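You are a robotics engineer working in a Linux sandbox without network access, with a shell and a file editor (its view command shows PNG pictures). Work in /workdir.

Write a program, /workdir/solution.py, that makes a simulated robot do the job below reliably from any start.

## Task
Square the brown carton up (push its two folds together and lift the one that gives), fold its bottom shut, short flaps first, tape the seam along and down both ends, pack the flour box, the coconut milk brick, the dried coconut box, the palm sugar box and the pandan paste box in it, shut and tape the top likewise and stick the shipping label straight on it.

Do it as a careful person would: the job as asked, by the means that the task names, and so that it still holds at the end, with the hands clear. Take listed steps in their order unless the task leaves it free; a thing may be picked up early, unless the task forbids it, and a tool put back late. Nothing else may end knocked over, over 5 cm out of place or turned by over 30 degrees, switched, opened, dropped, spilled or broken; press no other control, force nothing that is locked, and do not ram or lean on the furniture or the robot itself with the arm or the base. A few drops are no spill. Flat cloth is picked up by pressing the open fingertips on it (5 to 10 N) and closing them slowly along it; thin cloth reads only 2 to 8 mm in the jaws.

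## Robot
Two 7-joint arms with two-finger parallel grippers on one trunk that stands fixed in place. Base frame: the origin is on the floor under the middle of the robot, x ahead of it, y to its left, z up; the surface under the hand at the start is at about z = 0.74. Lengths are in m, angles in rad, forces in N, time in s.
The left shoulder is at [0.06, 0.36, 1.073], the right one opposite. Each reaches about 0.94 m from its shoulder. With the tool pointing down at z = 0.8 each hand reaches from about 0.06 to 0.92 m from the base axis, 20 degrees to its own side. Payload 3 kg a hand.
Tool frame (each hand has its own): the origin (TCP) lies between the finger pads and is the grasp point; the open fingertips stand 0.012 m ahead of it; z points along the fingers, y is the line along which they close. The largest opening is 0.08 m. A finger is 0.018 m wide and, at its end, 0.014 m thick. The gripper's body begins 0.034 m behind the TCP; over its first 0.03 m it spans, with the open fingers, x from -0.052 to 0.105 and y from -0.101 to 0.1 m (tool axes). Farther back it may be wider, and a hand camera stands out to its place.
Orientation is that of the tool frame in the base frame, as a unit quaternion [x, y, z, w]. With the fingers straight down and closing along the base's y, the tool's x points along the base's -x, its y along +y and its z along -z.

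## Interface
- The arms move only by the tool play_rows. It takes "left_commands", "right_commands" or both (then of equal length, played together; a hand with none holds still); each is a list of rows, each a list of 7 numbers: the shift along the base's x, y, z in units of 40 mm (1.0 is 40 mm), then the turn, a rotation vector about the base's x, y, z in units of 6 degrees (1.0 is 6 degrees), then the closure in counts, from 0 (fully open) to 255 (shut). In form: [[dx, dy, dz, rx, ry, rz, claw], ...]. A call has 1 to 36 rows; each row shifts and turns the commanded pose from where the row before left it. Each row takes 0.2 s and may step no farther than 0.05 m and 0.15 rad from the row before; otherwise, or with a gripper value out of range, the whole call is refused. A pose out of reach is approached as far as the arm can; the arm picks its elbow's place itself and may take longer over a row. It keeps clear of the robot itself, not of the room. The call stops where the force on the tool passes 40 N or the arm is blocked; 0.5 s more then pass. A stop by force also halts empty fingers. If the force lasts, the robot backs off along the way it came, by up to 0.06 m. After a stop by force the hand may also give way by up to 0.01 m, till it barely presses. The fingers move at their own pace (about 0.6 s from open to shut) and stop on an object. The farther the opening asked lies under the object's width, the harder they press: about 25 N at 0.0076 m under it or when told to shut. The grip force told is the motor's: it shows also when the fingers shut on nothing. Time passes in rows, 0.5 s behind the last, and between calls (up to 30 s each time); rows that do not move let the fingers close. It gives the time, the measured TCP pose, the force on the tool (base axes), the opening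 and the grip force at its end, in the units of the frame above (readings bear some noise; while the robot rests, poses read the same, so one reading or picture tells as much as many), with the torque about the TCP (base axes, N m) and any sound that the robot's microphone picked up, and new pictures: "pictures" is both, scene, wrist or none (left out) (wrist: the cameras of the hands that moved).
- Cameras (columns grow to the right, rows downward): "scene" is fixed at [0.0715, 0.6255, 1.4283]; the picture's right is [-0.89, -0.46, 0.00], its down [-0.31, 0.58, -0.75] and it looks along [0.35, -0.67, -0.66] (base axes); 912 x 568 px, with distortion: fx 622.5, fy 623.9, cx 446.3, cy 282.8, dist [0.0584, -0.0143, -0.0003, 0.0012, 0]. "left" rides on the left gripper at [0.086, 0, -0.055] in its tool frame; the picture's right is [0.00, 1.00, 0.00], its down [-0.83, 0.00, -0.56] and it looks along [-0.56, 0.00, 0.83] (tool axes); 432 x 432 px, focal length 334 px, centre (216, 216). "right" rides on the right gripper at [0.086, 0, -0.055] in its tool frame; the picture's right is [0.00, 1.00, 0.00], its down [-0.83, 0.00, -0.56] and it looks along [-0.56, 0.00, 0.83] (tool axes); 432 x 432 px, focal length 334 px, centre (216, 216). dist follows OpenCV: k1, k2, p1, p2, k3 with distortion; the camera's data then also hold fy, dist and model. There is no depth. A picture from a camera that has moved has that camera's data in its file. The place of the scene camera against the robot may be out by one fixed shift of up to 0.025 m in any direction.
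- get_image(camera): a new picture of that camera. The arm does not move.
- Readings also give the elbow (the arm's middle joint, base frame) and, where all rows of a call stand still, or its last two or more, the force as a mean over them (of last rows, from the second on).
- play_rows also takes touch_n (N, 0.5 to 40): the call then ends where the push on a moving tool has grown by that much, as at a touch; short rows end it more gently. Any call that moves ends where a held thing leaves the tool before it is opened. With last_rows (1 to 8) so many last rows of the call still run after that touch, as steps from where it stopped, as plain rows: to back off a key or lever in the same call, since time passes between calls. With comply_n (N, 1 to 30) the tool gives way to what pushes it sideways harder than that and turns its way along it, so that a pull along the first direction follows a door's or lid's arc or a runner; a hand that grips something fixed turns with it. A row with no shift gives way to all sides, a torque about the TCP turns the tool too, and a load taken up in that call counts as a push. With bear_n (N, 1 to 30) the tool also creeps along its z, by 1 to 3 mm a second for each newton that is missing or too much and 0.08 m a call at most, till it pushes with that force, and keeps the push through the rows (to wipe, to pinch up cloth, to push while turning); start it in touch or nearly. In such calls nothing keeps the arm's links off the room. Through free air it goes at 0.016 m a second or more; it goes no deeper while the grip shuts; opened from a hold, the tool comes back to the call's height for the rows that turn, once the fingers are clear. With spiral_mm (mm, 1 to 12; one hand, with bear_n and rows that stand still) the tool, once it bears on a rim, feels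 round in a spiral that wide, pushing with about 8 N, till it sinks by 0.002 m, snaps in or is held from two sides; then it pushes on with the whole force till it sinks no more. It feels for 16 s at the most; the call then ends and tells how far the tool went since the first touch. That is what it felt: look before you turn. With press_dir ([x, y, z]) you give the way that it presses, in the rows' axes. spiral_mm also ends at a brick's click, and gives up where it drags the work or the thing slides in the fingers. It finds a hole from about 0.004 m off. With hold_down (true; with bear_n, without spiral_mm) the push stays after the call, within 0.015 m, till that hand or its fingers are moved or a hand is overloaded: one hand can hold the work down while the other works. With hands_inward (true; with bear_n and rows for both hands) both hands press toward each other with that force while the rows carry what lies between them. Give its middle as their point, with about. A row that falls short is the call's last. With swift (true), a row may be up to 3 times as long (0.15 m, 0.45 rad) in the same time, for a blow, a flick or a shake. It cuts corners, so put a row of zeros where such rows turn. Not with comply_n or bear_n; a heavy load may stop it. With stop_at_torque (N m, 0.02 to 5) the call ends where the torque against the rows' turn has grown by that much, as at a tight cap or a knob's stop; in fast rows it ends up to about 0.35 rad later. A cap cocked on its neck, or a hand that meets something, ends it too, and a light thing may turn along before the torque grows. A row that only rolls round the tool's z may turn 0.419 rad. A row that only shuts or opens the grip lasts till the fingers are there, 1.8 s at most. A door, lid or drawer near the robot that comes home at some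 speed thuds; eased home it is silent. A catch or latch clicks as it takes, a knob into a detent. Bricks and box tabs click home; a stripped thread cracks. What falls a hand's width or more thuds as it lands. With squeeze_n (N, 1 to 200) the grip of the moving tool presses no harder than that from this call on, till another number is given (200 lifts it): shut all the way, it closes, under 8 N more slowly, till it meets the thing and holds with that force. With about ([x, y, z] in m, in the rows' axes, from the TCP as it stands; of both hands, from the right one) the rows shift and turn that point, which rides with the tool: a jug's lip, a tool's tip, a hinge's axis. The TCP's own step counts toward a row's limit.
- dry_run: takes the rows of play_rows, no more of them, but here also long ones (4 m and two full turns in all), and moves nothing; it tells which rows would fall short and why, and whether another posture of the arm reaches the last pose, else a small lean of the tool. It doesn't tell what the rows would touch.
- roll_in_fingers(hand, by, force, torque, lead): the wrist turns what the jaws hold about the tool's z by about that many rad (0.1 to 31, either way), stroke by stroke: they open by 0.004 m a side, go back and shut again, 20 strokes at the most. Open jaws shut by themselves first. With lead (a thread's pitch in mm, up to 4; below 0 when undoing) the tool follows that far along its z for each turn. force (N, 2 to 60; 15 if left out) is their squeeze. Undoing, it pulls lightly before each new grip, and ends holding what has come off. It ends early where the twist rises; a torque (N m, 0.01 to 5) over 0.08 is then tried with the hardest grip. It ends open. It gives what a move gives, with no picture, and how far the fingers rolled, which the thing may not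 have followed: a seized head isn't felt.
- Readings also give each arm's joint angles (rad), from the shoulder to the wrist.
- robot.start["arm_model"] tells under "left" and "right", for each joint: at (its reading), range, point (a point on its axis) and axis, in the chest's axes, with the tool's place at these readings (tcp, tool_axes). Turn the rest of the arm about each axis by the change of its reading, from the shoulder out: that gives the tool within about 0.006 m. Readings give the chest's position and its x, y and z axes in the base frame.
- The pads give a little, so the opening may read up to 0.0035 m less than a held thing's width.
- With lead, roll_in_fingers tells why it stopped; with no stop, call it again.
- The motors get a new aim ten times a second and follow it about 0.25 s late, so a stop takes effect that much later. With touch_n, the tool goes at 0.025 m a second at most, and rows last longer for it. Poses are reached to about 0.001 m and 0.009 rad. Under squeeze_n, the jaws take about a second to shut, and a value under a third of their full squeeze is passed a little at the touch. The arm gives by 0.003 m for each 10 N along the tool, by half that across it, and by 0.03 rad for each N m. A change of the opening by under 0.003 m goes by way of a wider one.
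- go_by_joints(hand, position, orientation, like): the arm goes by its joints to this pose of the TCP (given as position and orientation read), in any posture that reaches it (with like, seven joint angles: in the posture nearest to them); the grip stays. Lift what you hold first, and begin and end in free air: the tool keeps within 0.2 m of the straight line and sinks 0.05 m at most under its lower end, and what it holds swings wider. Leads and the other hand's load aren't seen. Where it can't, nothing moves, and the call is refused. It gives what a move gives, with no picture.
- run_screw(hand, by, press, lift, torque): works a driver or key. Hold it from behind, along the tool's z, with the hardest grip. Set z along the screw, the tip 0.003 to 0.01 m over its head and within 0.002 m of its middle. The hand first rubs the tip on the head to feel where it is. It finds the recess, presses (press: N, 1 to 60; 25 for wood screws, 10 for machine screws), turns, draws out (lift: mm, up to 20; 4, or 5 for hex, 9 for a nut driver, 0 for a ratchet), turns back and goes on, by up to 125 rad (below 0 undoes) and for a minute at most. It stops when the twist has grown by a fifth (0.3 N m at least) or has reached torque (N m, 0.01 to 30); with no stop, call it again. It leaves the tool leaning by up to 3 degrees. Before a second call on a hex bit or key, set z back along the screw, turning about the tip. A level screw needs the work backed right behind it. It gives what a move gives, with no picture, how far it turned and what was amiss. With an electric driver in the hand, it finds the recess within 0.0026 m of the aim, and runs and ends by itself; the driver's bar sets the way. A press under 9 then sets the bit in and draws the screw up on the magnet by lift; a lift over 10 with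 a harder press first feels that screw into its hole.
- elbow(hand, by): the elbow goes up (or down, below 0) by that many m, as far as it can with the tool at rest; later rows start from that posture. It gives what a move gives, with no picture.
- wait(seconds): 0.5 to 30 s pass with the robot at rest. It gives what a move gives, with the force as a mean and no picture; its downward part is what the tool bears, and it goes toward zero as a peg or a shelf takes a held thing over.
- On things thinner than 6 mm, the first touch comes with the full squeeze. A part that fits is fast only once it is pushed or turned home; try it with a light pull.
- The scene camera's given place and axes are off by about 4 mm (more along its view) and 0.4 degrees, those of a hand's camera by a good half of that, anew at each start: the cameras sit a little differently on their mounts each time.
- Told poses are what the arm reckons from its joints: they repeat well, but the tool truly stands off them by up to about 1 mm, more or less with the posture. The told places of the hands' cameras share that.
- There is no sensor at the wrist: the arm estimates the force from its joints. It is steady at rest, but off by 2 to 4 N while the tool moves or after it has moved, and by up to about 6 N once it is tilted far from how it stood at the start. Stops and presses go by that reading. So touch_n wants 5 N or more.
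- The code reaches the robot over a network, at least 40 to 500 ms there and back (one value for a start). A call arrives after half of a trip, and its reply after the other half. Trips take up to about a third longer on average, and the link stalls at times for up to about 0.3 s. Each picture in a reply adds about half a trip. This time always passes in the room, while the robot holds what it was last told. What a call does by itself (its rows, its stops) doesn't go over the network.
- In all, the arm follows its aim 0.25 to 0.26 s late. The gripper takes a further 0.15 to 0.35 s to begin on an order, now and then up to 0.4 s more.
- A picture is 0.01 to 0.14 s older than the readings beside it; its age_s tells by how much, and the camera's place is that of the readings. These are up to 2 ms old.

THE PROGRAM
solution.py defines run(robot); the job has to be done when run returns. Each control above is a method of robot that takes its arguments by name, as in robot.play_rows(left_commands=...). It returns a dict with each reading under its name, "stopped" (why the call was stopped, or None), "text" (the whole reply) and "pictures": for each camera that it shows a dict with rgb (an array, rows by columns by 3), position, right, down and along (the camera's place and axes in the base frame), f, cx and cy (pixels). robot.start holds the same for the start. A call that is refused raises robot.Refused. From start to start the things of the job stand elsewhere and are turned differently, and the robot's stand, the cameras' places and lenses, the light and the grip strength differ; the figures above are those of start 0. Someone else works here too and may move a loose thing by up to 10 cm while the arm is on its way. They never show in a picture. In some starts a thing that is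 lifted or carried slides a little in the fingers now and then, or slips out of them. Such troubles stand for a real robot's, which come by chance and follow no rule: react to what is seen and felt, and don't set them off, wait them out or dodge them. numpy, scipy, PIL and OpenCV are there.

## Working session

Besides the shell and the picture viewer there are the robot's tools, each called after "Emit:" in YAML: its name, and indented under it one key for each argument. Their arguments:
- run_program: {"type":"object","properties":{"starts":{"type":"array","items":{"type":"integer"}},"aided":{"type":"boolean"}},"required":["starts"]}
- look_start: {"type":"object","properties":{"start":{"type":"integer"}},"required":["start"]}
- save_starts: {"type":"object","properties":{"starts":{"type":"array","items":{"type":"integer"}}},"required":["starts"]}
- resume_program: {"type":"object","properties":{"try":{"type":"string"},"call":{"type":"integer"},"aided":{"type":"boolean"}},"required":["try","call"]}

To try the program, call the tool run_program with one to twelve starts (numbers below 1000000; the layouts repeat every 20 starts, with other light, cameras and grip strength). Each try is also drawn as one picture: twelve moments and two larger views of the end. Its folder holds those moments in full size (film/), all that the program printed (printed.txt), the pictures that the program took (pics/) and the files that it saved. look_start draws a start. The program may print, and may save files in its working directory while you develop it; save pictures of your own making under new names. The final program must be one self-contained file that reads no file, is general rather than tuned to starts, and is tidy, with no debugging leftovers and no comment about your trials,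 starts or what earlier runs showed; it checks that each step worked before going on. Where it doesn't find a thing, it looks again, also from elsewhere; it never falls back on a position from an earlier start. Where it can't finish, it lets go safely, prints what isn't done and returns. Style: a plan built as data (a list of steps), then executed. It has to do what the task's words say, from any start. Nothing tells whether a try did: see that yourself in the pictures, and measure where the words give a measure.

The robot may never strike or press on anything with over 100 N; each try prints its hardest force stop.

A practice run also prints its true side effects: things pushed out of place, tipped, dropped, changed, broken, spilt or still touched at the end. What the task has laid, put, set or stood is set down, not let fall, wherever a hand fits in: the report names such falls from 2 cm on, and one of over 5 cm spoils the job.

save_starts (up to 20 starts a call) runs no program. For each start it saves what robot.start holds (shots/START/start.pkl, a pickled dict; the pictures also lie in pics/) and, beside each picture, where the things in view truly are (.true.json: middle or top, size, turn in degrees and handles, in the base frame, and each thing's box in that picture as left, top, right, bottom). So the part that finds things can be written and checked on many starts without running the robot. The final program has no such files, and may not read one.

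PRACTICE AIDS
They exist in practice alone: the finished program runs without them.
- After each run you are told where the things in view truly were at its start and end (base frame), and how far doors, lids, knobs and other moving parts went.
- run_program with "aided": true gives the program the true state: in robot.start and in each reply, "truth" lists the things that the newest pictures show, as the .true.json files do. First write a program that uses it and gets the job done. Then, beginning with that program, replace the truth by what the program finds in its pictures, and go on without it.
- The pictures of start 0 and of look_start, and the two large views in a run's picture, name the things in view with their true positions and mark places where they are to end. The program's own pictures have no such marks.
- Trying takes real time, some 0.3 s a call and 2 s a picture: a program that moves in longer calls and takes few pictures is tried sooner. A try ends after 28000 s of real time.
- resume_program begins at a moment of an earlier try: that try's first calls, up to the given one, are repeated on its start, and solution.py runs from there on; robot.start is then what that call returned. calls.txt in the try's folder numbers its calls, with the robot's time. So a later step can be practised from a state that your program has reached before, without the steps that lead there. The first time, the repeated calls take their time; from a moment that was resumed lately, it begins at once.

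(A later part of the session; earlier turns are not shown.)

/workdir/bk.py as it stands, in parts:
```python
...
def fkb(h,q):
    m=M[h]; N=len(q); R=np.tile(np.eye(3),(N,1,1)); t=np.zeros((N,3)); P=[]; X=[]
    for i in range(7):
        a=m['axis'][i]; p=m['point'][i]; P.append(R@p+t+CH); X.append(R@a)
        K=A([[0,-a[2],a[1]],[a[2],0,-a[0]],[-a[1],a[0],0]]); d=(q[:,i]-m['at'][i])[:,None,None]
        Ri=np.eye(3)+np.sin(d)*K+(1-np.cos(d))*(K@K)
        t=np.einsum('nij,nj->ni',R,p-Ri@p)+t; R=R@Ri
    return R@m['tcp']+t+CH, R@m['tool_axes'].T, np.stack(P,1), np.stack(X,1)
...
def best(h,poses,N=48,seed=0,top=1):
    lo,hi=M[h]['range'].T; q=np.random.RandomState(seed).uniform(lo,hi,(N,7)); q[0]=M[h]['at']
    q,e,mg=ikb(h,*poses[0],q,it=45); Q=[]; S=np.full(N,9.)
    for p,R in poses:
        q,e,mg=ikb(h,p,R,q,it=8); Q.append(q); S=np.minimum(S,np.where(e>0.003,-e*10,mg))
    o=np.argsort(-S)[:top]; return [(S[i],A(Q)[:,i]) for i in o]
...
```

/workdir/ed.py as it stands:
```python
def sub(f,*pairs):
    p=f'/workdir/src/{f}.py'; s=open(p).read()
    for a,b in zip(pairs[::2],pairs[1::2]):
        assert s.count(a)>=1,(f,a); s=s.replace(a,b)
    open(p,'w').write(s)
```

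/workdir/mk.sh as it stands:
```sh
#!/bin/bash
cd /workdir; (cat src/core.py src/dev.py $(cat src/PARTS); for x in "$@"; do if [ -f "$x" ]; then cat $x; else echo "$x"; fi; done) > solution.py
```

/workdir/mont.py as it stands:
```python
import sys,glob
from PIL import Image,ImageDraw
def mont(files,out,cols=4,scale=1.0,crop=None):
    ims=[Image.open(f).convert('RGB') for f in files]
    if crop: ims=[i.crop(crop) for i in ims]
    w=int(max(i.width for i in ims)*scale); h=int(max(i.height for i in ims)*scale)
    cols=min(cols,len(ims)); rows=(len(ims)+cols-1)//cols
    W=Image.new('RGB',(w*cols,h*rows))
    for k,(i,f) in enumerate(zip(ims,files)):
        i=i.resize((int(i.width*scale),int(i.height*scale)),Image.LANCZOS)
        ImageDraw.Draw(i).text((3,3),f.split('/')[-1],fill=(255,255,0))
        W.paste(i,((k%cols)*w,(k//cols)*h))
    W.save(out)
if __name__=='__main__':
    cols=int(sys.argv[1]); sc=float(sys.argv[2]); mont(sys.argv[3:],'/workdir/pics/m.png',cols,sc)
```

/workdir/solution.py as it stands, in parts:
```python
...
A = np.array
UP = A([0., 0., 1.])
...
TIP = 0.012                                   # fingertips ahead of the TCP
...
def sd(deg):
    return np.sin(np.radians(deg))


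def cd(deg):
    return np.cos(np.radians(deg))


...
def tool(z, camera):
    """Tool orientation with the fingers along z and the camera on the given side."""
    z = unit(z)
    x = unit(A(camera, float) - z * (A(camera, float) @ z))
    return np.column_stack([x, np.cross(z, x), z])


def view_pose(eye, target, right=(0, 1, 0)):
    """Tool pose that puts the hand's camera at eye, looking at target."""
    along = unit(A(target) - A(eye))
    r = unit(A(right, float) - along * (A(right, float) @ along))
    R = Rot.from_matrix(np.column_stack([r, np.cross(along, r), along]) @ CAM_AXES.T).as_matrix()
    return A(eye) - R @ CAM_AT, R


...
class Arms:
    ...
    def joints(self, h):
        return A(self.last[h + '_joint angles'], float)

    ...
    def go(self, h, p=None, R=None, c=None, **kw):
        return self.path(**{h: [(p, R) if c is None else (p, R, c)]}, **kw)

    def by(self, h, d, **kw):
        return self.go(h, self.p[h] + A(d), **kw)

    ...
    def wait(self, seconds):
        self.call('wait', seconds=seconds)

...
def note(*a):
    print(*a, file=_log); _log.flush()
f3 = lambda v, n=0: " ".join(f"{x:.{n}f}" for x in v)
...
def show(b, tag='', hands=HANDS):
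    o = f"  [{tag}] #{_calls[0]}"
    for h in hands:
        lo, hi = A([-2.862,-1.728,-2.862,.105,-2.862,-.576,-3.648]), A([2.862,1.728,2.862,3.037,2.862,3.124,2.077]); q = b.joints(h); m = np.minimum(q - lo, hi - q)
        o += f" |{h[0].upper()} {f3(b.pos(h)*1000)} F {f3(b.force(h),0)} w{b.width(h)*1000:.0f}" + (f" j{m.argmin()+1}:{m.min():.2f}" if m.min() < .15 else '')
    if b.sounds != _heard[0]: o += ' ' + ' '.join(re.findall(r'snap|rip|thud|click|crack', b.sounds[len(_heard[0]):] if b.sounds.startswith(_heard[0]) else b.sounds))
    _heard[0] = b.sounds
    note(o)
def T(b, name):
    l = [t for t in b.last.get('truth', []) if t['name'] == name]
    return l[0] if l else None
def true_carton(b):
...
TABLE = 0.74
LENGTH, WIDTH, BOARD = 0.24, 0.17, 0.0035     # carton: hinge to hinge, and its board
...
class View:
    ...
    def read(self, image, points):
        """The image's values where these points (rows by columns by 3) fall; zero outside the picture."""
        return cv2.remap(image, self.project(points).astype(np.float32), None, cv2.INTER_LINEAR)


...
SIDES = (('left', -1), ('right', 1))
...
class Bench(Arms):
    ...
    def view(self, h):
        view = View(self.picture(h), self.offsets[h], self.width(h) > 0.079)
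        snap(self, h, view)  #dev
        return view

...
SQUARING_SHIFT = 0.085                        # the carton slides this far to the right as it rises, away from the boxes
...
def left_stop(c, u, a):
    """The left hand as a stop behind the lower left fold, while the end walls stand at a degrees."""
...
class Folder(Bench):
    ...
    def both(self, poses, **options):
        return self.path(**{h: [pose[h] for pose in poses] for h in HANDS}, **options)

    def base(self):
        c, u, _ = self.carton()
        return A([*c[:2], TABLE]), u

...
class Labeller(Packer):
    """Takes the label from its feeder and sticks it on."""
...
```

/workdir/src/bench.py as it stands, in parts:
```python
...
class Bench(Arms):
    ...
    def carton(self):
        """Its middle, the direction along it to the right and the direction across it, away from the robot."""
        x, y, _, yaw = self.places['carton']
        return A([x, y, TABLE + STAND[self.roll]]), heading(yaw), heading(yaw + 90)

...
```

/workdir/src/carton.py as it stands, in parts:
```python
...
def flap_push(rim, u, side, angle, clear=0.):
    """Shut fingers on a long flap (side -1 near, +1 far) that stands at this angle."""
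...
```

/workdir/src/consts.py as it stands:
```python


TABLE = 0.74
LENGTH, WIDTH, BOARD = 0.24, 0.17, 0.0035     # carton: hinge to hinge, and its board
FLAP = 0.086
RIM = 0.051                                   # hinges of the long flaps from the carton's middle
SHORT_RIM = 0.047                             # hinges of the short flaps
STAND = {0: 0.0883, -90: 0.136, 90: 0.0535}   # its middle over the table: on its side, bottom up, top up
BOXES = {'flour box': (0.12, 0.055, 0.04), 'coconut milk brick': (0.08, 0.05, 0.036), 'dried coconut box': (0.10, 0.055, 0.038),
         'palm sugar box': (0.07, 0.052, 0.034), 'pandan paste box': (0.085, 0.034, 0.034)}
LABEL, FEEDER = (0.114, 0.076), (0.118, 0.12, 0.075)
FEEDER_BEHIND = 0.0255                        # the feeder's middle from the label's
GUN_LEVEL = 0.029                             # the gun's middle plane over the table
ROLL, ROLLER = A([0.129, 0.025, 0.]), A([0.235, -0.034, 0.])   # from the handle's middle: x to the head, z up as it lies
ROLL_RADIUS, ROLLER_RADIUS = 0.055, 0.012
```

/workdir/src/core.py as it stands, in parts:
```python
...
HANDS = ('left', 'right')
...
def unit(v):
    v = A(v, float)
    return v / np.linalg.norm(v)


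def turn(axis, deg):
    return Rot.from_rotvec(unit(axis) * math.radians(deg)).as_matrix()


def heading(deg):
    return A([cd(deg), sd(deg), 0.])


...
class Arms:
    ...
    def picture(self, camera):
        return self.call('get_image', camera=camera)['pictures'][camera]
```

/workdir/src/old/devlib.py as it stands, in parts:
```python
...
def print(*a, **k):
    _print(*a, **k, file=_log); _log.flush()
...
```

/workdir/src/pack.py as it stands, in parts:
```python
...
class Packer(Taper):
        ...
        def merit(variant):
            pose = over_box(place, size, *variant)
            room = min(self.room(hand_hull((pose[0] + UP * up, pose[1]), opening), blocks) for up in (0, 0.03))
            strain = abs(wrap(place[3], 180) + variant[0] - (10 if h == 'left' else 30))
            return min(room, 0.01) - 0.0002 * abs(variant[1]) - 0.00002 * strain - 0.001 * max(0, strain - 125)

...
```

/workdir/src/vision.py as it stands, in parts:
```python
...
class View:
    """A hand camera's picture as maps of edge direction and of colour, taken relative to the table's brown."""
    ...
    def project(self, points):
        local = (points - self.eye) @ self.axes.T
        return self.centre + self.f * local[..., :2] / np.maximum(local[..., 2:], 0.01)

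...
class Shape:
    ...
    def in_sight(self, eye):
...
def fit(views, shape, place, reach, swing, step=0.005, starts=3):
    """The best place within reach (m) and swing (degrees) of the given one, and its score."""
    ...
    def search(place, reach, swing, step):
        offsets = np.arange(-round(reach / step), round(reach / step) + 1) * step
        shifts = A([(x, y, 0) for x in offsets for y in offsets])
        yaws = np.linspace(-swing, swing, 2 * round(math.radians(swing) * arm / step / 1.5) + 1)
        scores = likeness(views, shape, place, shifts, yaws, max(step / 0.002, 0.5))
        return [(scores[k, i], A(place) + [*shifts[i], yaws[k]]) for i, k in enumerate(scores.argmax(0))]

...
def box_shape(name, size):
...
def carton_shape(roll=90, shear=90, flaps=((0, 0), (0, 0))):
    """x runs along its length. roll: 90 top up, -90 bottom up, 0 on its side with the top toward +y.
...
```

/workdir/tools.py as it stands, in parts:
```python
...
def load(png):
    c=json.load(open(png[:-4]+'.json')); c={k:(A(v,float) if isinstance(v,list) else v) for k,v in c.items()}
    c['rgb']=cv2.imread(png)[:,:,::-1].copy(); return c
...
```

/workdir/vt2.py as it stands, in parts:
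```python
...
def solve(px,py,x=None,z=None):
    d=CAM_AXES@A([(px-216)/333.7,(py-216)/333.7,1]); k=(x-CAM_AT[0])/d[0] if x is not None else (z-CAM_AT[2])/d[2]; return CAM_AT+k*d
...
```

View /workdir/start0/pics/000_scene.png

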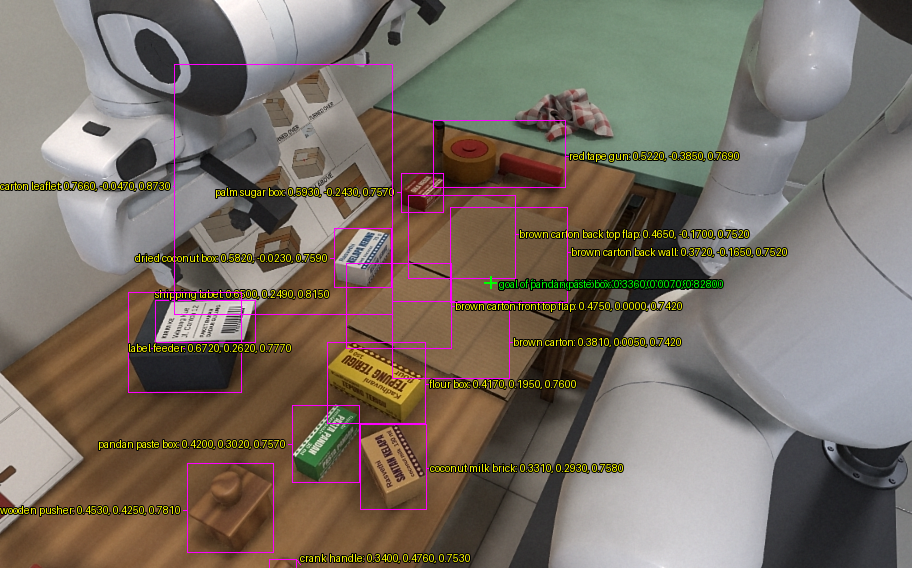

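```bash
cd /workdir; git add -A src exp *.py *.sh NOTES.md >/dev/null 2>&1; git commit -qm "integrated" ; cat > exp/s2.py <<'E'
def run(robot):
    b = Labeller(robot); LIMIT[:] = [60, 400]
    V = int(re.findall(r'start(\d+)', os.getcwd())[-1]) // 20 if re.findall(r'start(\d+)', os.getcwd()) else 0
    note(os.getcwd(), V)
    t = T(b, 'brown carton'); b.places['carton'] = A([*t['centre'][:2], TABLE, t['yaw']]); b.back = 0.83
    c, u = b.base(); self = b
    z = u * sd(8) - UP * cd(8)
    beside = {'left': c - u * (LENGTH / 2 + 0.013) + UP * 0.003, 'right': c + u * (LENGTH / 2 + WIDTH + 0.015) + UP * 0.005}
    def hands(inward, up, clearing=0.):
        return {h: (beside[h] - s * u * inward - u * clearing * (s < 0) + UP * up - z * TIP, tool(z, s * u), 110) for h, s in SIDES}
    self.both([hands(0.02, 0.25), hands(0.02, 0.1), hands(0.02, 0.03)])
    self.both([hands(0.02, 0.015), hands(0, 0.015, 0.008), hands(0, 0.012), hands(0, 0)], step=0.004, hold=1)
    self.by('right', -u * 0.03, step=0.002, touch_n=7)
    fold = self.p['right'] + self.R['right'] @ A([-0.009, 0, 0.006]) - u * 0.003
    self.by('right', -u * 0.005, step=0.002); self.by('right', UP * 0.012, step=0.003); self.by('right', -u * 0.012, step=0.002, hold=2)
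    show(self, 'given')
    def swing(a, shift, most):
        lean = np.interp(a, [10, 60, 120], [-8, -5, 0])
        Ra = tool(-u * sd(lean) - UP * cd(lean), u)
        contact = A([-0.009, 0, np.interp(most, [75, 103], [0.006, -0.008])])
        at = fold + u * (shift + WIDTH * (cd(a) - cd(2))) + UP * WIDTH * (sd(a) - sd(2))
        p, R = left_stop(c + u * shift, u, a)
        if V == 1: p = p - UP * 0.001
        if V == 2: p = p + UP * np.interp(a, [15, 30], [0, 0.002])
        return {'left': (p, R), 'right': (at - Ra @ contact, Ra)}
    span = {0: [30, 90], 1: [30, 90], 2: [30, 90], 3: [58, 88]}[V]
    try:
        for rng in (range(13, 35, 3), range(37, 56, 3), range(58, 86, 3), range(88, 107, 3)):
            self.both([swing(a, np.interp(a, span, [0, SQUARING_SHIFT]), a) for a in rng], pictures='scene')
            show(self, rng[-1]); note('     ', true_carton(b)[1])
    except Trouble:
        note(b.last['text'][:1500]); show(self, 'stop'); note('     ', true_carton(b)[1], f3(b.joints('left'), 2))
        b.wait(1); show(self, 'stop')
    if V == 0:
        b.by('right', u * 0.03 + UP * 0.15)
        for k, eye in enumerate(([0.42, -0.3, 1.12], [0.42, -0.05, 1.12], [0.42, -0.3, 1.32])):
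            b.go('right', *view_pose(eye, [0.9, eye[1], 1.22]), 0, roughly=True, hold=2); b.view('right')
E
./mk.sh exp/s2.py; python3 -c "import ast;ast.parse(open('solution.py').read())"
```

```text
bash: git: command not found
```

Emit:
run_program:
  starts: [4,24,44,64]
  aided: true

```text
start 4: the program ran to its end; ended at 43 s after 17 calls; force stops 0; side effects: none; picture: runs/056_start4/film.png
truly, at the start (base frame, m): brown carton middle [0.518, -0.103, 0.742], turned -90.0 degrees; flour box middle [0.556, 0.106, 0.76], turned 20.0 degrees; brown carton inside top [0.473, -0.103, 0.828], turned -90.0 degrees; coconut milk brick middle [0.492, 0.274, 0.758], turned -14.0 degrees; dried coconut box middle [0.75, 0.028, 0.759], turned -112.0 degrees; palm sugar box middle [0.741, -0.165, 0.757], turned 2.0 degrees; pandan paste box middle [0.663, 0.21, 0.757], turned -151.0 degrees; shipping label middle [0.79, 0.185, 0.815], turned -59.0 degrees; wooden pusher middle [0.603, 0.325, 0.781], turned -90.0 degrees; brown carton back top flap middle [0.612, -0.273, 0.752], turned to 0.0 degrees (shut 90.0, open 0.0); brown carton front top flap middle [0.612, -0.103, 0.742], turned to 0.0 degrees (shut 90.0, open 0.0); brown carton back wall middle [0.518, -0.273, 0.752], turned to 178.0 degrees (shut 90.0, open 0.0); brown carton left top flap middle [0.608, -0.068, 0.749], turned to 0.0 degrees (shut 90.0, open 0.0); crank handle middle [0.49, 0.376, 0.753], turned 0.0 degrees; carton leaflet middle [0.932, -0.185, 0.873], turned -90.0 degrees; brown carton left wall middle [0.518, -0.068, 0.749], turned to 2.0 degrees (shut 90.0, open 0.0)
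truly, at the end (base frame, m): flour box middle [0.556, 0.106, 0.76], turned 20.0 degrees; coconut milk brick middle [0.492, 0.274, 0.758], turned -14.0 degrees; dried coconut box middle [0.75, 0.028, 0.759], turned -112.0 degrees; pandan paste box middle [0.663, 0.21, 0.757], turned -151.0 degrees; shipping label middle [0.79, 0.185, 0.815], turned -59.0 degrees; wooden pusher middle [0.603, 0.325, 0.781], turned -90.0 degrees; label feeder middle [0.813, 0.198, 0.777], turned -59.0 degrees; crank handle middle [0.49, 0.376, 0.753], turned 0.0 degrees; press leaflet middle [0.942, -0.245, 1.383], turned -90.0 degrees; carton leaflet middle [0.932, -0.185, 0.873], turned -90.0 degrees
truly, parts that move: brown carton back top flap turns from 90 (shut) to 0 (open) degrees: 0 at the start, 0 to 0 on the way, 0 at the end; brown carton front top flap turns from 90 (shut) to 0 (open) degrees: 0 at the start, 0 to 0.9 on the way, 0.9 at the end; brown carton back wall turns from 90 (shut) to 0 (open) degrees: 178 at the start, 98.3 to 178 on the way, 98.3 at the end; brown carton left top flap turns from 90 (shut) to 0 (open) degrees: 0 at the start, 0 to 0 on the way, 0 at the end; brown carton left wall turns from 90 (shut) to 0 (open) degrees: 2 at the start, 2 to 56.2 on the way, 56.2 at the end; brown carton left bottom flap turns from 90 (shut) to 0 (open) degrees: 0 at the start, 0 to 0 on the way, 0 at the end; brown carton back bottom flap turns from 90 (shut) to 0 (open) degrees: 0 at the start, 0 to 0 on the way, 0 at the end; brown carton front bottom flap turns from 90 (shut) to 0 (open) degrees: 0 at the start, 0 to 0 on the way, 0 at the end

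start 24: the program crashed; ended at 0 s after 0 calls; force stops 0; side effects: none; picture: runs/056_start24/film.png
truly, at the start (base frame, m): flour box middle [0.556, 0.106, 0.76], turned 20.0 degrees; brown carton inside top [0.473, -0.104, 0.828], turned -90.0 degrees; coconut milk brick middle [0.492, 0.274, 0.758], turned -14.0 degrees; dried coconut box middle [0.75, 0.028, 0.759], turned -112.0 degrees; palm sugar box middle [0.741, -0.165, 0.757], turned 2.0 degrees; pandan paste box middle [0.663, 0.21, 0.757], turned -151.0 degrees; shipping label middle [0.79, 0.185, 0.815], turned -59.0 degrees; wooden pusher middle [0.603, 0.325, 0.781], turned -90.0 degrees; crank handle middle [0.491, 0.376, 0.753], turned 0.0 degrees; brown carton back wall middle [0.518, -0.273, 0.752], turned to 178.0 degrees (shut 90.0, open 0.0); brown carton back top flap middle [0.612, -0.273, 0.752], turned to 0.0 degrees (shut 90.0, open 0.0); brown carton back bottom flap middle [0.424, -0.274, 0.752], turned to 0.0 degrees (shut 90.0, open 0.0); label feeder middle [0.813, 0.198, 0.777], turned -59.0 degrees; red tape gun middle [0.65, -0.477, 0.769], turned 12.0 degrees; brown carton front top flap middle [0.612, -0.103, 0.742], turned to 0.0 degrees (shut 90.0, open 0.0); brown carton left wall middle [0.518, -0.068, 0.749], turned to 2.0 degrees (shut 90.0, open 0.0)
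truly, at the end (base frame, m): flour box middle [0.556, 0.106, 0.76], turned 20.0 degrees; brown carton inside top [0.473, -0.104, 0.828], turned -90.0 degrees; coconut milk brick middle [0.492, 0.274, 0.758], turned -14.0 degrees; dried coconut box middle [0.75, 0.028, 0.759], turned -112.0 degrees; palm sugar box middle [0.741, -0.165, 0.757], turned 2.0 degrees; pandan paste box middle [0.663, 0.21, 0.757], turned -151.0 degrees; shipping label middle [0.79, 0.185, 0.815], turned -59.0 degrees; wooden pusher middle [0.603, 0.325, 0.781], turned -90.0 degrees; crank handle middle [0.491, 0.376, 0.753], turned 0.0 degrees; brown carton back wall middle [0.518, -0.273, 0.752], turned to 178.0 degrees (shut 90.0, open 0.0); brown carton back top flap middle [0.612, -0.273, 0.752], turned to 0.0 degrees (shut 90.0, open 0.0); brown carton back bottom flap middle [0.424, -0.274, 0.752], turned to 0.0 degrees (shut 90.0, open 0.0); label feeder middle [0.813, 0.198, 0.777], turned -59.0 degrees; red tape gun middle [0.65, -0.477, 0.769], turned 12.0 degrees; brown carton front top flap middle [0.612, -0.103, 0.742], turned to 0.0 degrees (shut 90.0, open 0.0); brown carton left wall middle [0.518, -0.068, 0.749], turned to 2.0 degrees (shut 90.0, open 0.0)
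truly, parts that move: brown carton back wall turns from 90 (shut) to 0 (open) degrees: 178 at the start, 178 to 178 on the way, 178 at the end; brown carton back top flap turns from 90 (shut) to 0 (open) degrees: 0 at the start, 0 to 0 on the way, 0 at the end; brown carton back bottom flap turns from 90 (shut) to 0 (open) degrees: 0 at the start, 0 to 0 on the way, 0 at the end; brown carton front top flap turns from 90 (shut) to 0 (open) degrees: 0 at the start, 0 to 0 on the way, 0 at the end; brown carton left wall turns from 90 (shut) to 0 (open) degrees: 2 at the start, 2 to 2 on the way, 2 at the end
Traceback (most recent call last):
  File "solution.py", line 1280, in run
    t = T(b, 'brown carton'); b.places['carton'] = A([*t['centre'][:2], TABLE, t['yaw']]); b.back = 0.83
                                                       ~^^^^^^^^^^
TypeError: 'NoneType' object is not subscriptable

start 44: the program crashed; ended at 0 s after 0 calls; force stops 0; side effects: none; picture: runs/056_start44/film.png
truly, at the start (base frame, m): flour box middle [0.556, 0.106, 0.76], turned 20.0 degrees; brown carton inside top [0.473, -0.103, 0.828], turned -90.0 degrees; coconut milk brick middle [0.492, 0.274, 0.758], turned -14.0 degrees; dried coconut box middle [0.75, 0.028, 0.759], turned -112.0 degrees; palm sugar box middle [0.741, -0.165, 0.757], turned 2.0 degrees; pandan paste box middle [0.663, 0.21, 0.757], turned -151.0 degrees; shipping label middle [0.79, 0.185, 0.815], turned -59.0 degrees; wooden pusher middle [0.603, 0.325, 0.781], turned -90.0 degrees; crank handle middle [0.49, 0.376, 0.753], turned 0.0 degrees; label feeder middle [0.813, 0.198, 0.777], turned -59.0 degrees; brown carton back wall middle [0.518, -0.273, 0.752], turned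 to 178.0 degrees (shut 90.0, open 0.0); thumb nut middle [0.463, 0.473, 0.754], turned 90.0 degrees; brown carton back bottom flap middle [0.424, -0.273, 0.752], turned to 0.0 degrees (shut 90.0, open 0.0); brown carton right wall middle [0.518, -0.309, 0.745], turned to 2.0 degrees (shut 90.0, open 0.0); grater frame middle [0.673, 0.56, 0.812], turned -90.0 degrees; brown carton back top flap middle [0.612, -0.273, 0.752], turned to 0.0 degrees (shut 90.0, open 0.0)
truly, at the end (base frame, m): flour box middle [0.556, 0.106, 0.76], turned 20.0 degrees; brown carton inside top [0.473, -0.103, 0.828], turned -90.0 degrees; coconut milk brick middle [0.492, 0.274, 0.758], turned -14.0 degrees; dried coconut box middle [0.75, 0.028, 0.759], turned -112.0 degrees; palm sugar box middle [0.741, -0.165, 0.757], turned 2.0 degrees; pandan paste box middle [0.663, 0.21, 0.757], turned -151.0 degrees; shipping label middle [0.79, 0.185, 0.815], turned -59.0 degrees; wooden pusher middle [0.603, 0.325, 0.781], turned -90.0 degrees; crank handle middle [0.49, 0.376, 0.753], turned 0.0 degrees; label feeder middle [0.813, 0.198, 0.777], turned -59.0 degrees; brown carton back wall middle [0.518, -0.273, 0.752], turned to 178.0 degrees (shut 90.0, open 0.0); thumb nut middle [0.463, 0.473, 0.754], turned 90.0 degrees; brown carton back bottom flap middle [0.424, -0.273, 0.752], turned to 0.0 degrees (shut 90.0, open 0.0); brown carton right wall middle [0.518, -0.309, 0.745], turned to 2.0 degrees (shut 90.0, open 0.0); grater frame middle [0.673, 0.56, 0.812], turned -90.0 degrees; brown carton back top flap middle [0.612, -0.273, 0.752], turned to 0.0 degrees (shut 90.0, open 0.0)
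truly, parts that move: brown carton back wall turns from 90 (shut) to 0 (open) degrees: 178 at the start, 178 to 178 on the way, 178 at the end; brown carton back bottom flap turns from 90 (shut) to 0 (open) degrees: 0 at the start, 0 to 0 on the way, 0 at the end; brown carton right wall turns from 90 (shut) to 0 (open) degrees: 2 at the start, 2 to 2 on the way, 2 at the end; brown carton back top flap turns from 90 (shut) to 0 (open) degrees: 0 at the start, 0 to 0 on the way, 0 at the end
Traceback (most recent call last):
  File "solution.py", line 1280, in run
    t = T(b, 'brown carton'); b.places['carton'] = A([*t['centre'][:2], TABLE, t['yaw']]); b.back = 0.83
                                                       ~^^^^^^^^^^
TypeError: 'NoneType' object is not subscriptable

start 64: the program ran to its end; ended at 27 s after 10 calls; force stops 0; side effects: kit carton right is still touched; kit carton left is still touched; picture: runs/056_start64/film.png
truly, at the start (base frame, m): brown carton middle [0.518, -0.103, 0.742], turned -90.0 degrees; flour box middle [0.556, 0.106, 0.76], turned 20.0 degrees; brown carton inside top [0.473, -0.103, 0.828], turned -90.0 degrees; coconut milk brick middle [0.492, 0.274, 0.758], turned -14.0 degrees; dried coconut box middle [0.75, 0.028, 0.759], turned -112.0 degrees; palm sugar box middle [0.741, -0.165, 0.757], turned 2.0 degrees; pandan paste box middle [0.663, 0.21, 0.757], turned -151.0 degrees; shipping label middle [0.79, 0.185, 0.815], turned -59.0 degrees; brown carton back wall middle [0.518, -0.273, 0.752], turned to 178.0 degrees (shut 90.0, open 0.0); brown carton back top flap middle [0.612, -0.273, 0.752], turned to 0.0 degrees (shut 90.0, open 0.0); wooden pusher middle [0.603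, 0.325, 0.781], turned -90.0 degrees; brown carton right wall middle [0.518, -0.309, 0.745], turned to 2.0 degrees (shut 90.0, open 0.0); brown carton right top flap middle [0.608, -0.308, 0.745], turned to -0.0 degrees (shut 90.0, open 0.0); crank handle middle [0.49, 0.376, 0.753], turned 0.0 degrees; brown carton back bottom flap middle [0.424, -0.273, 0.752], turned to 0.0 degrees (shut 90.0, open 0.0); brown carton right bottom flap middle [0.428, -0.308, 0.745], turned to -0.0 degrees (shut 90.0, open 0.0)
truly, at the end (base frame, m): brown carton middle [0.518, -0.191, 0.752], turned -90.0 degrees; flour box middle [0.556, 0.106, 0.76], turned 20.0 degrees; coconut milk brick middle [0.492, 0.274, 0.758], turned -14.0 degrees; dried coconut box middle [0.75, 0.028, 0.759], turned -112.0 degrees; palm sugar box middle [0.741, -0.165, 0.757], turned 2.0 degrees; pandan paste box middle [0.663, 0.21, 0.757], turned -151.0 degrees; shipping label middle [0.79, 0.185, 0.815], turned -59.0 degrees; brown carton right wall middle [0.519, -0.279, 0.823], turned to 118.1 degrees (shut 90.0, open 0.0); brown carton left wall middle [0.518, -0.037, 0.842], turned to 118.1 degrees (shut 90.0, open 0.0); brown carton right bottom flap middle [0.429, -0.28, 0.822], turned to -0.0 degrees (shut 90.0, open 0.0); brown carton right top flap middle [0.608, -0.279, 0.822], turned to -0.0 degrees (shut 90.0, open 0.0); brown carton left top flap middle [0.608, -0.037, 0.842], turned to 0.0 degrees (shut 90.0, open 0.0); brown carton back wall middle [0.518, -0.125, 0.912], turned to 61.9 degrees (shut 90.0, open 0.0); brown carton back bottom flap middle [0.424, -0.125, 0.912], turned to 0.0 degrees (shut 90.0, open 0.0); brown carton back top flap middle [0.612, -0.125, 0.912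], turned to 0.0 degrees (shut 90.0, open 0.0); brown carton front bottom flap middle [0.425, -0.192, 0.752], turned to 0.1 degrees (shut 90.0, open 0.0)
truly, parts that move: brown carton back wall turns from 90 (shut) to 0 (open) degrees: 178 at the start, 61.8 to 178 on the way, 61.9 at the end; brown carton back top flap turns from 90 (shut) to 0 (open) degrees: 0 at the start, 0 to 0 on the way, 0 at the end; brown carton right wall turns from 90 (shut) to 0 (open) degrees: 2 at the start, 2 to 118.2 on the way, 118.1 at the end; brown carton right top flap turns from 90 (shut) to 0 (open) degrees: -0 at the start, -0 to -0 on the way, -0 at the end; brown carton back bottom flap turns from 90 (shut) to 0 (open) degrees: 0 at the start, 0 to 0 on the way, 0 at the end; brown carton right bottom flap turns from 90 (shut) to 0 (open) degrees: -0 at the start, -0 to -0 on the way, -0 at the end; brown carton left wall turns from 90 (shut) to 0 (open) degrees: 2 at the start, 2 to 118.2 on the way, 118.1 at the end; brown carton left top flap turns from 90 (shut) to 0 (open) degrees: 0 at the start, 0 to 0 on the way, 0 at the end
```

```bash
cd /workdir; cat runs/056_start4/log.txt | cut -c1-400; cat runs/056_start64/log.txt | cut -c1-200; ls runs/056_start4/pics; python3 mont.py 3 1 $(ls runs/056_start4/pics/*_right.png | tail -3)
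```

```text
/workdir/runs/056_start4 0
STOPPED stopped in row 9 (right hand): the force on the tool changed by as much as was asked; the commanded pose now lies on the row's line, as far along as the tool got
  [given] #6 |L 519 41 754 F -0 17 3 w46 |R 517 -385 769 F -0 -20 0 w46
  [34] #7 |L 518 31 754 F -1 8 2 w46 |R 517 -370 847 F -0 -6 -1 w46
       lW=34
  [55] #8 |L 519 1 754 F -3 8 2 w46 |R 518 -356 892 F -1 -4 2 w46
       bW=124 lW=56
  [85] #9 |L 521 -10 761 F -2 20 15 w46 |R 518 -318 919 F 0 -12 7 w46
       bW=98
  [106] #10 |L 518 -3 764 F -1 3 -0 w46 |R 517 -262 899 F -1 -4 0 w46
      
SHORT ['right hand out of reach, approached as far as the arm can: row 4 (row 4: joint 5, 6 at its end (1 is at the shoulder); short by 0.013 m and 0.017 rad)']
/workdir/runs/056_start64 3
STOPPED stopped in row 8 (right hand): the force on the tool changed by as much as was asked; the commanded pose now lies on the row's line, as far along as the tool got
  [given] #6 |L 520 41 754 F 0 20 3 w46 |R 517 -386 769 F -2 -22 1 w46
  [34] #7 |L 519 35 754 F 1 9 0 w46 |R 518 -366 846 F -2 -9 0 w46
       bW=146 lW=34
  [55] #8 |L 519 35 754 F 1 7 -2 w46 |R 518 -322 891 F -0 -7 4 w46
       bW=123 lW=57
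  [85] #9 |L 520 -14 756 F 0 8 4 w46 |R 519 -316 916 F -2 -3 3 w46
       rW=90
  [106] #10 |L 518 -4 764 F -1 4 0 w46 |R 518 -262 900 F 1 -4 2 w46
       bW=62 lW=118 rW=118
000_left.json
000_left.png
000_right.json
000_right.png
000_scene.json
000_scene.png
009_scene.json
009_scene.png
010_scene.json
010_scene.png
011_scene.json
011_scene.png
012_scene.json
012_scene.png
016_right.json
016_right.png
018_right.json
018_right.png
021_right.json
021_right.png
```

View /workdir/pics/m.png

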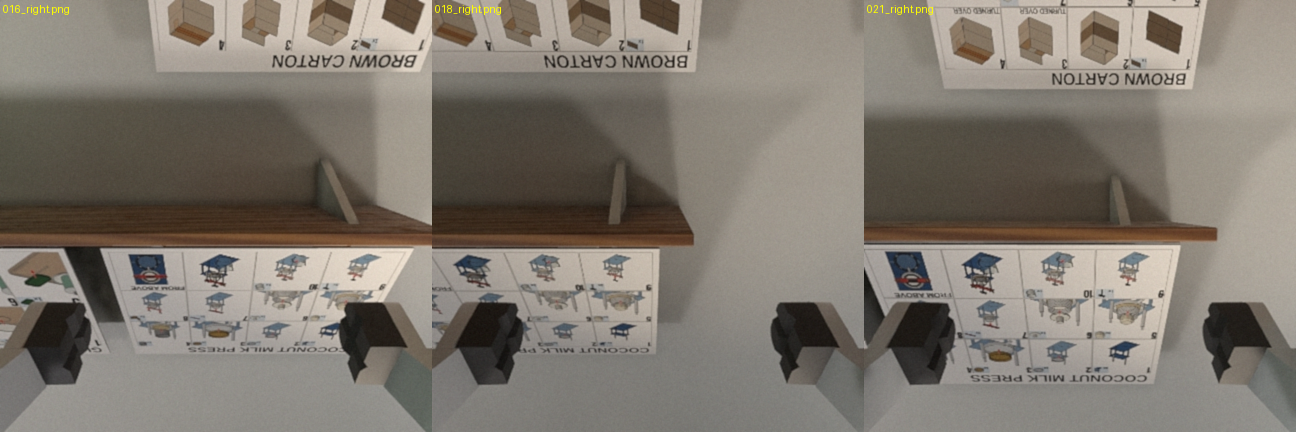

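```bash
cd /workdir; python3 - <<'E'
import json,numpy as np
A=np.array
def ray(n,px):
    j=json.load(open(f'runs/056_start4/pics/{n}_right.json')); j=j.get('camera',j)
    d=A(j['right'])*(px[0]-216)/334+A(j['down'])*(px[1]-216)/334+A(j['along']); return A(j['position']),d/np.linalg.norm(d)
def tri(*rs):
    M=sum(np.eye(3)-np.outer(d,d) for p,d in rs); b=sum((np.eye(3)-np.outer(d,d))@p for p,d in rs); return np.linalg.solve(M,b).round(3)
print(tri(ray('018',(261,233)),ray('021',(353,227))), tri(ray('018',(261,245)),ray('021',(353,240))))
print('bracket',tri(ray('016',(352,223)),ray('018',(182,223))), tri(ray('016',(325,160)),ray('018',(189,160))))
print('leaflet top',tri(ray('016',(158,72)),ray('021',(80,89))))
import bk
from bk import *
exec(open('src/consts.py').read()); exec(open('src/carton.py').read().split('class Folder')[0])
rim=A([.447,-.07,.74+.136+.051]); u=heading(-91)
for ang in (0,40,90):
  p,R,_=flap_push(rim,u,1,ang); s,q=best('right',[(p,R)])[0]; print(ang,p.round(3),s.round(2),fkb('right',q)[2][0][3:].round(3).tolist())
E
```

```text
[0.841 0.008 1.231] [0.842 0.009 1.247]
bracket [ 0.899 -0.1    1.231] [ 1.043 -0.1    1.145]
leaflet top [ 0.978 -0.391  1.006]
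0 [ 0.554 -0.118  1.008] 1.12 [[0.191, -0.226, 1.341], [0.562, -0.216, 1.211], [0.562, -0.216, 1.211], [0.595, -0.168, 1.085]]
40 [ 0.507 -0.117  0.99 ] 0.93 [[0.145, -0.131, 1.29], [0.52, -0.202, 1.198], [0.52, -0.202, 1.198], [0.547, -0.167, 1.067]]
90 [ 0.502 -0.117  0.945] 0.9 [[0.152, -0.123, 1.278], [0.517, -0.198, 1.154], [0.517, -0.198, 1.154], [0.543, -0.167, 1.021]]
```

```bash
cd /workdir; mkdir -p bak; cp -r src bak/01
python3 - <<'E'
from ed import sub
sub('vision',
'''    def read(self, image, points):
        """The image's values where these points (rows by columns by 3) fall; zero outside the picture."""
        return cv2.remap(image, self.project(points).astype(np.float32), None, cv2.INTER_LINEAR)
''','''    def read(self, image, origins, points):
        """The image's values where the points fall, one row for each origin; zero outside the picture."""
        x, y, depth = (np.add.outer(o, p) for o, p in zip(np.float32(self.axes @ (origins - self.eye).T), np.float32(self.axes @ points.T)))
        scale = float(self.f) / np.maximum(depth, 0.01)
        return cv2.remap(image, x * scale + float(self.centre[0]), y * scale + float(self.centre[1]), cv2.INTER_LINEAR)
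''',
"self.spacing, self.points, self.directions, self.panels, self.patches = spacing, [], [], [], []",
"self.spacing, self.points, self.directions, self.panels, self.patches = spacing, np.zeros((0, 3)), np.zeros((0, 3)), [], []",
'''        self.points += [p + (q - p) * (i + 0.5) / n for i in range(n)]
        self.directions += [unit(q - p)] * n''',
'''        self.points = np.vstack([self.points, p + np.outer((np.arange(n) + 0.5) / n, q - p)])
        self.directions = np.vstack([self.directions, np.tile(unit(q - p), (n, 1))])''',
"self.panels.append((corner, e1, e2))","self.panels.append((corner, np.linalg.inv(np.column_stack([e1, e2, unit(np.cross(e1, e2))]))))",
'''        rays = A(self.points) - eye
        seen = np.ones(len(rays), bool)
        for corner, e1, e2 in self.panels:
            back = np.linalg.inv(np.column_stack([e1, e2, unit(np.cross(e1, e2))]))
''','''        rays = self.points - eye
        seen, lengths = np.ones(len(rays), bool), np.linalg.norm(rays, axis=1)
        for corner, back in self.panels:
''',
"((1 - k) * np.linalg.norm(rays, axis=1) > 0.005)","((1 - k) * lengths > 0.005)",
'''            R, at = turn(UP, place[3] + yaw), A(place[:3]) + shifts[:, None]
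            seen = shape.in_sight((view.eye - place[:3]) @ R)
            points = A(shape.points)[seen] @ R.T
            run = view.project(points + place[:3] + A(shape.directions)[seen] @ R.T * 0.001)''',
'''            R, at = turn(UP, place[3] + yaw), place[:3] + shifts
            points = shape.points[seen] @ R.T
            run = view.project(points + place[:3] + shape.directions[seen] @ R.T * 0.001)''',
'''        for row, yaw in zip(scores, yaws):
''','''        judged = np.inf
        for row, yaw in zip(scores, yaws):
            if abs(yaw - judged) > 5:
                judged, seen = yaw, shape.in_sight((view.eye - place[:3]) @ turn(UP, place[3] + yaw))
''',
"row += view.read(edges, at + points).reshape(len(shifts), -1) @ weights.ravel()","row += np.einsum('ij,j', view.read(edges, at, points).reshape(len(shifts), -1), np.float32(weights.ravel()))",
"view.read(image, at + spots @ R.T)","view.read(image, at, spots @ R.T)",
"np.linalg.norm(A(shape.points)[:, :2], axis=1)","np.linalg.norm(shape.points[:, :2], axis=1)",
'''        return [(scores[k, i], A(place) + [*shifts[i], yaws[k]]) for i, k in enumerate(scores.argmax(0))]

    rough, results = search(A(place, float), reach, swing, step), []
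    while rough and len(results) < starts:
        first = place = max(rough, key=lambda r: r[0])[1]
        rough = [r for r in rough if np.linalg.norm(r[1][:2] - first[:2]) > 1.5 * step]
        for fine in (step / 2.5, step / 6, 0.0004):
            score, place = max(search(place, 3 * fine, min(swing, math.degrees(4.5 * fine / arm)), fine), key=lambda r: r[0])
        results.append((score, place))
    return max(results, key=lambda r: r[0])[::-1]
''','''        return place + np.column_stack([shifts, yaws[scores.argmax(0)]]), scores.max(0)

    (rough, merit), results = search(A(place, float), reach, swing, step), []
    for _ in range(starts):
        place = rough[merit.argmax()]
        merit[np.linalg.norm(rough[:, :2] - place[:2], axis=1) < 1.5 * step] = -1
        for fine in (step / 2.5, step / 6, 0.0004):
            places, scores = search(place, 3 * fine, min(swing, math.degrees(4.5 * fine / arm)), fine)
            place = places[scores.argmax()]
        results.append((place, scores.max()))
    return max(results, key=lambda r: r[1])
''')
sub('core','Rot = ','Rot = ') if 0 else None
sub('core','''A = np.array
''','''cv2.setNumThreads(1)
A = np.array
''')
E
cat > ld.py <<'E'
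import pickle,glob,os,time,sys
os.system('cd /workdir; cat src/core.py $(cat src/PARTS) > /tmp/lib.py')
exec(open('/tmp/lib.py').read())
def note(*a): print(*a)
f3 = lambda v, n=0: " ".join(f"{x:.{n}f}" for x in v)
def ld(run,n):
    f=glob.glob(f'/workdir/runs/{run}/s{n:03d}_*.pkl')[0]; p=pickle.load(open(f,'rb')); p['rgb']=cv2.imdecode(p['rgb'],1); p['h']=HANDS[f[-5]=='r']; return p
def vw(p): return View(p,list(p['state']['offsets'][p['h']]),False)
def draw(p,*items):
    im=np.ascontiguousarray(p['rgb'][...,::-1]); v=vw(p)
    for shape,place in items:
        R=turn(UP,place[3]); pts=shape.points[shape.in_sight((v.eye-place[:3])@R)]@R.T+place[:3]
        for x,y in v.project(pts): cv2.circle(im,(int(round(x)),int(round(y))),1,(0,255,0),-1)
    return im
def sheet(ims,cols=3,scale=1):
    ims=[i if i.ndim==3 else np.dstack([i]*3) for i in ims]; ims+=[np.zeros_like(ims[0])]*(-len(ims)%cols)
    m=np.vstack([np.hstack(ims[i:i+cols]) for i in range(0,len(ims),cols)]); cv2.imwrite('/workdir/pics/m.png',cv2.resize(m,None,fx=scale,fy=scale,interpolation=cv2.INTER_AREA))
E
python3 - <<'E'
exec(open('/workdir/ld.py').read())
t=time.time(); ps=[ld('054_start0',n) for n in (1,2,3,4,7,13,14)]; vs=[vw(p) for p in ps]; print('views',time.time()-t)
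t=time.time(); print(fit(vs[:2],carton_shape(0,2),[0.48,-0.03,TABLE,-90],.17,30,.008),time.time()-t)
for n in BOXES:
    t=time.time(); print(max([fit([v],box_shape(n,BOXES[n]),[.48,v.eye[1],TABLE,0],.26,90,.009) for v in vs[:4]],key=lambda f:f[1]),time.time()-t)
t=time.time(); print([round(fit(vs[4:5],carton_shape(0,a),A([.375,-.084,TABLE,-93]),.02,5,starts=1)[1],2) for a in range(30,80,4)],time.time()-t)
t=time.time(); print(fit(vs[5:],carton_shape(-90,90,[[60,0],[0,0]]),A([.45,-.07,TABLE,-90]),.11,25,.008),time.time()-t)
t=time.time(); View(ps[0],[],True); print(time.time()-t)
E
```

```text
views 0.1854252815246582
(array([ 3.78800000e-01,  4.80000000e-03,  7.40000000e-01, -9.30089967e+01]), np.float64(0.3911197558045387)) 0.7469027042388916
(array([ 0.417     ,  0.19483949,  0.74      , -3.64599044]), np.float64(1.0836439607342925)) 0.59682297706604
(array([  0.3306    ,   0.29263949,   0.74      , -34.54239828]), np.float64(1.1177273034118116)) 0.36606884002685547
(array([ 5.79000000e-01, -2.20427644e-02,  7.40000000e-01, -8.09081177e+01]), np.float64(1.0939510576375255)) 0.5290772914886475
(array([  0.5884    ,  -0.24239286,   0.74      , -91.57693147]), np.float64(0.9053219049237669)) 0.37844395637512207
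(array([  0.4206    ,   0.30149412,   0.74      , -91.50205541]), np.float64(0.8849244713783264)) 0.33725976943969727
[np.float64(0.17), np.float64(0.16), np.float64(0.15), np.float64(0.17), np.float64(0.2), np.float64(0.22), np.float64(0.41), np.float64(0.22), np.float64(0.2), np.float64(0.16), np.float64(0.12), np.float64(0.15), np.float64(0.16)] 0.16192054748535156
(array([ 4.46400000e-01, -7.00000000e-02,  7.40000000e-01, -9.07717336e+01]), np.float64(0.33736638724803925)) 0.16325759887695312
0.031433820724487305
```

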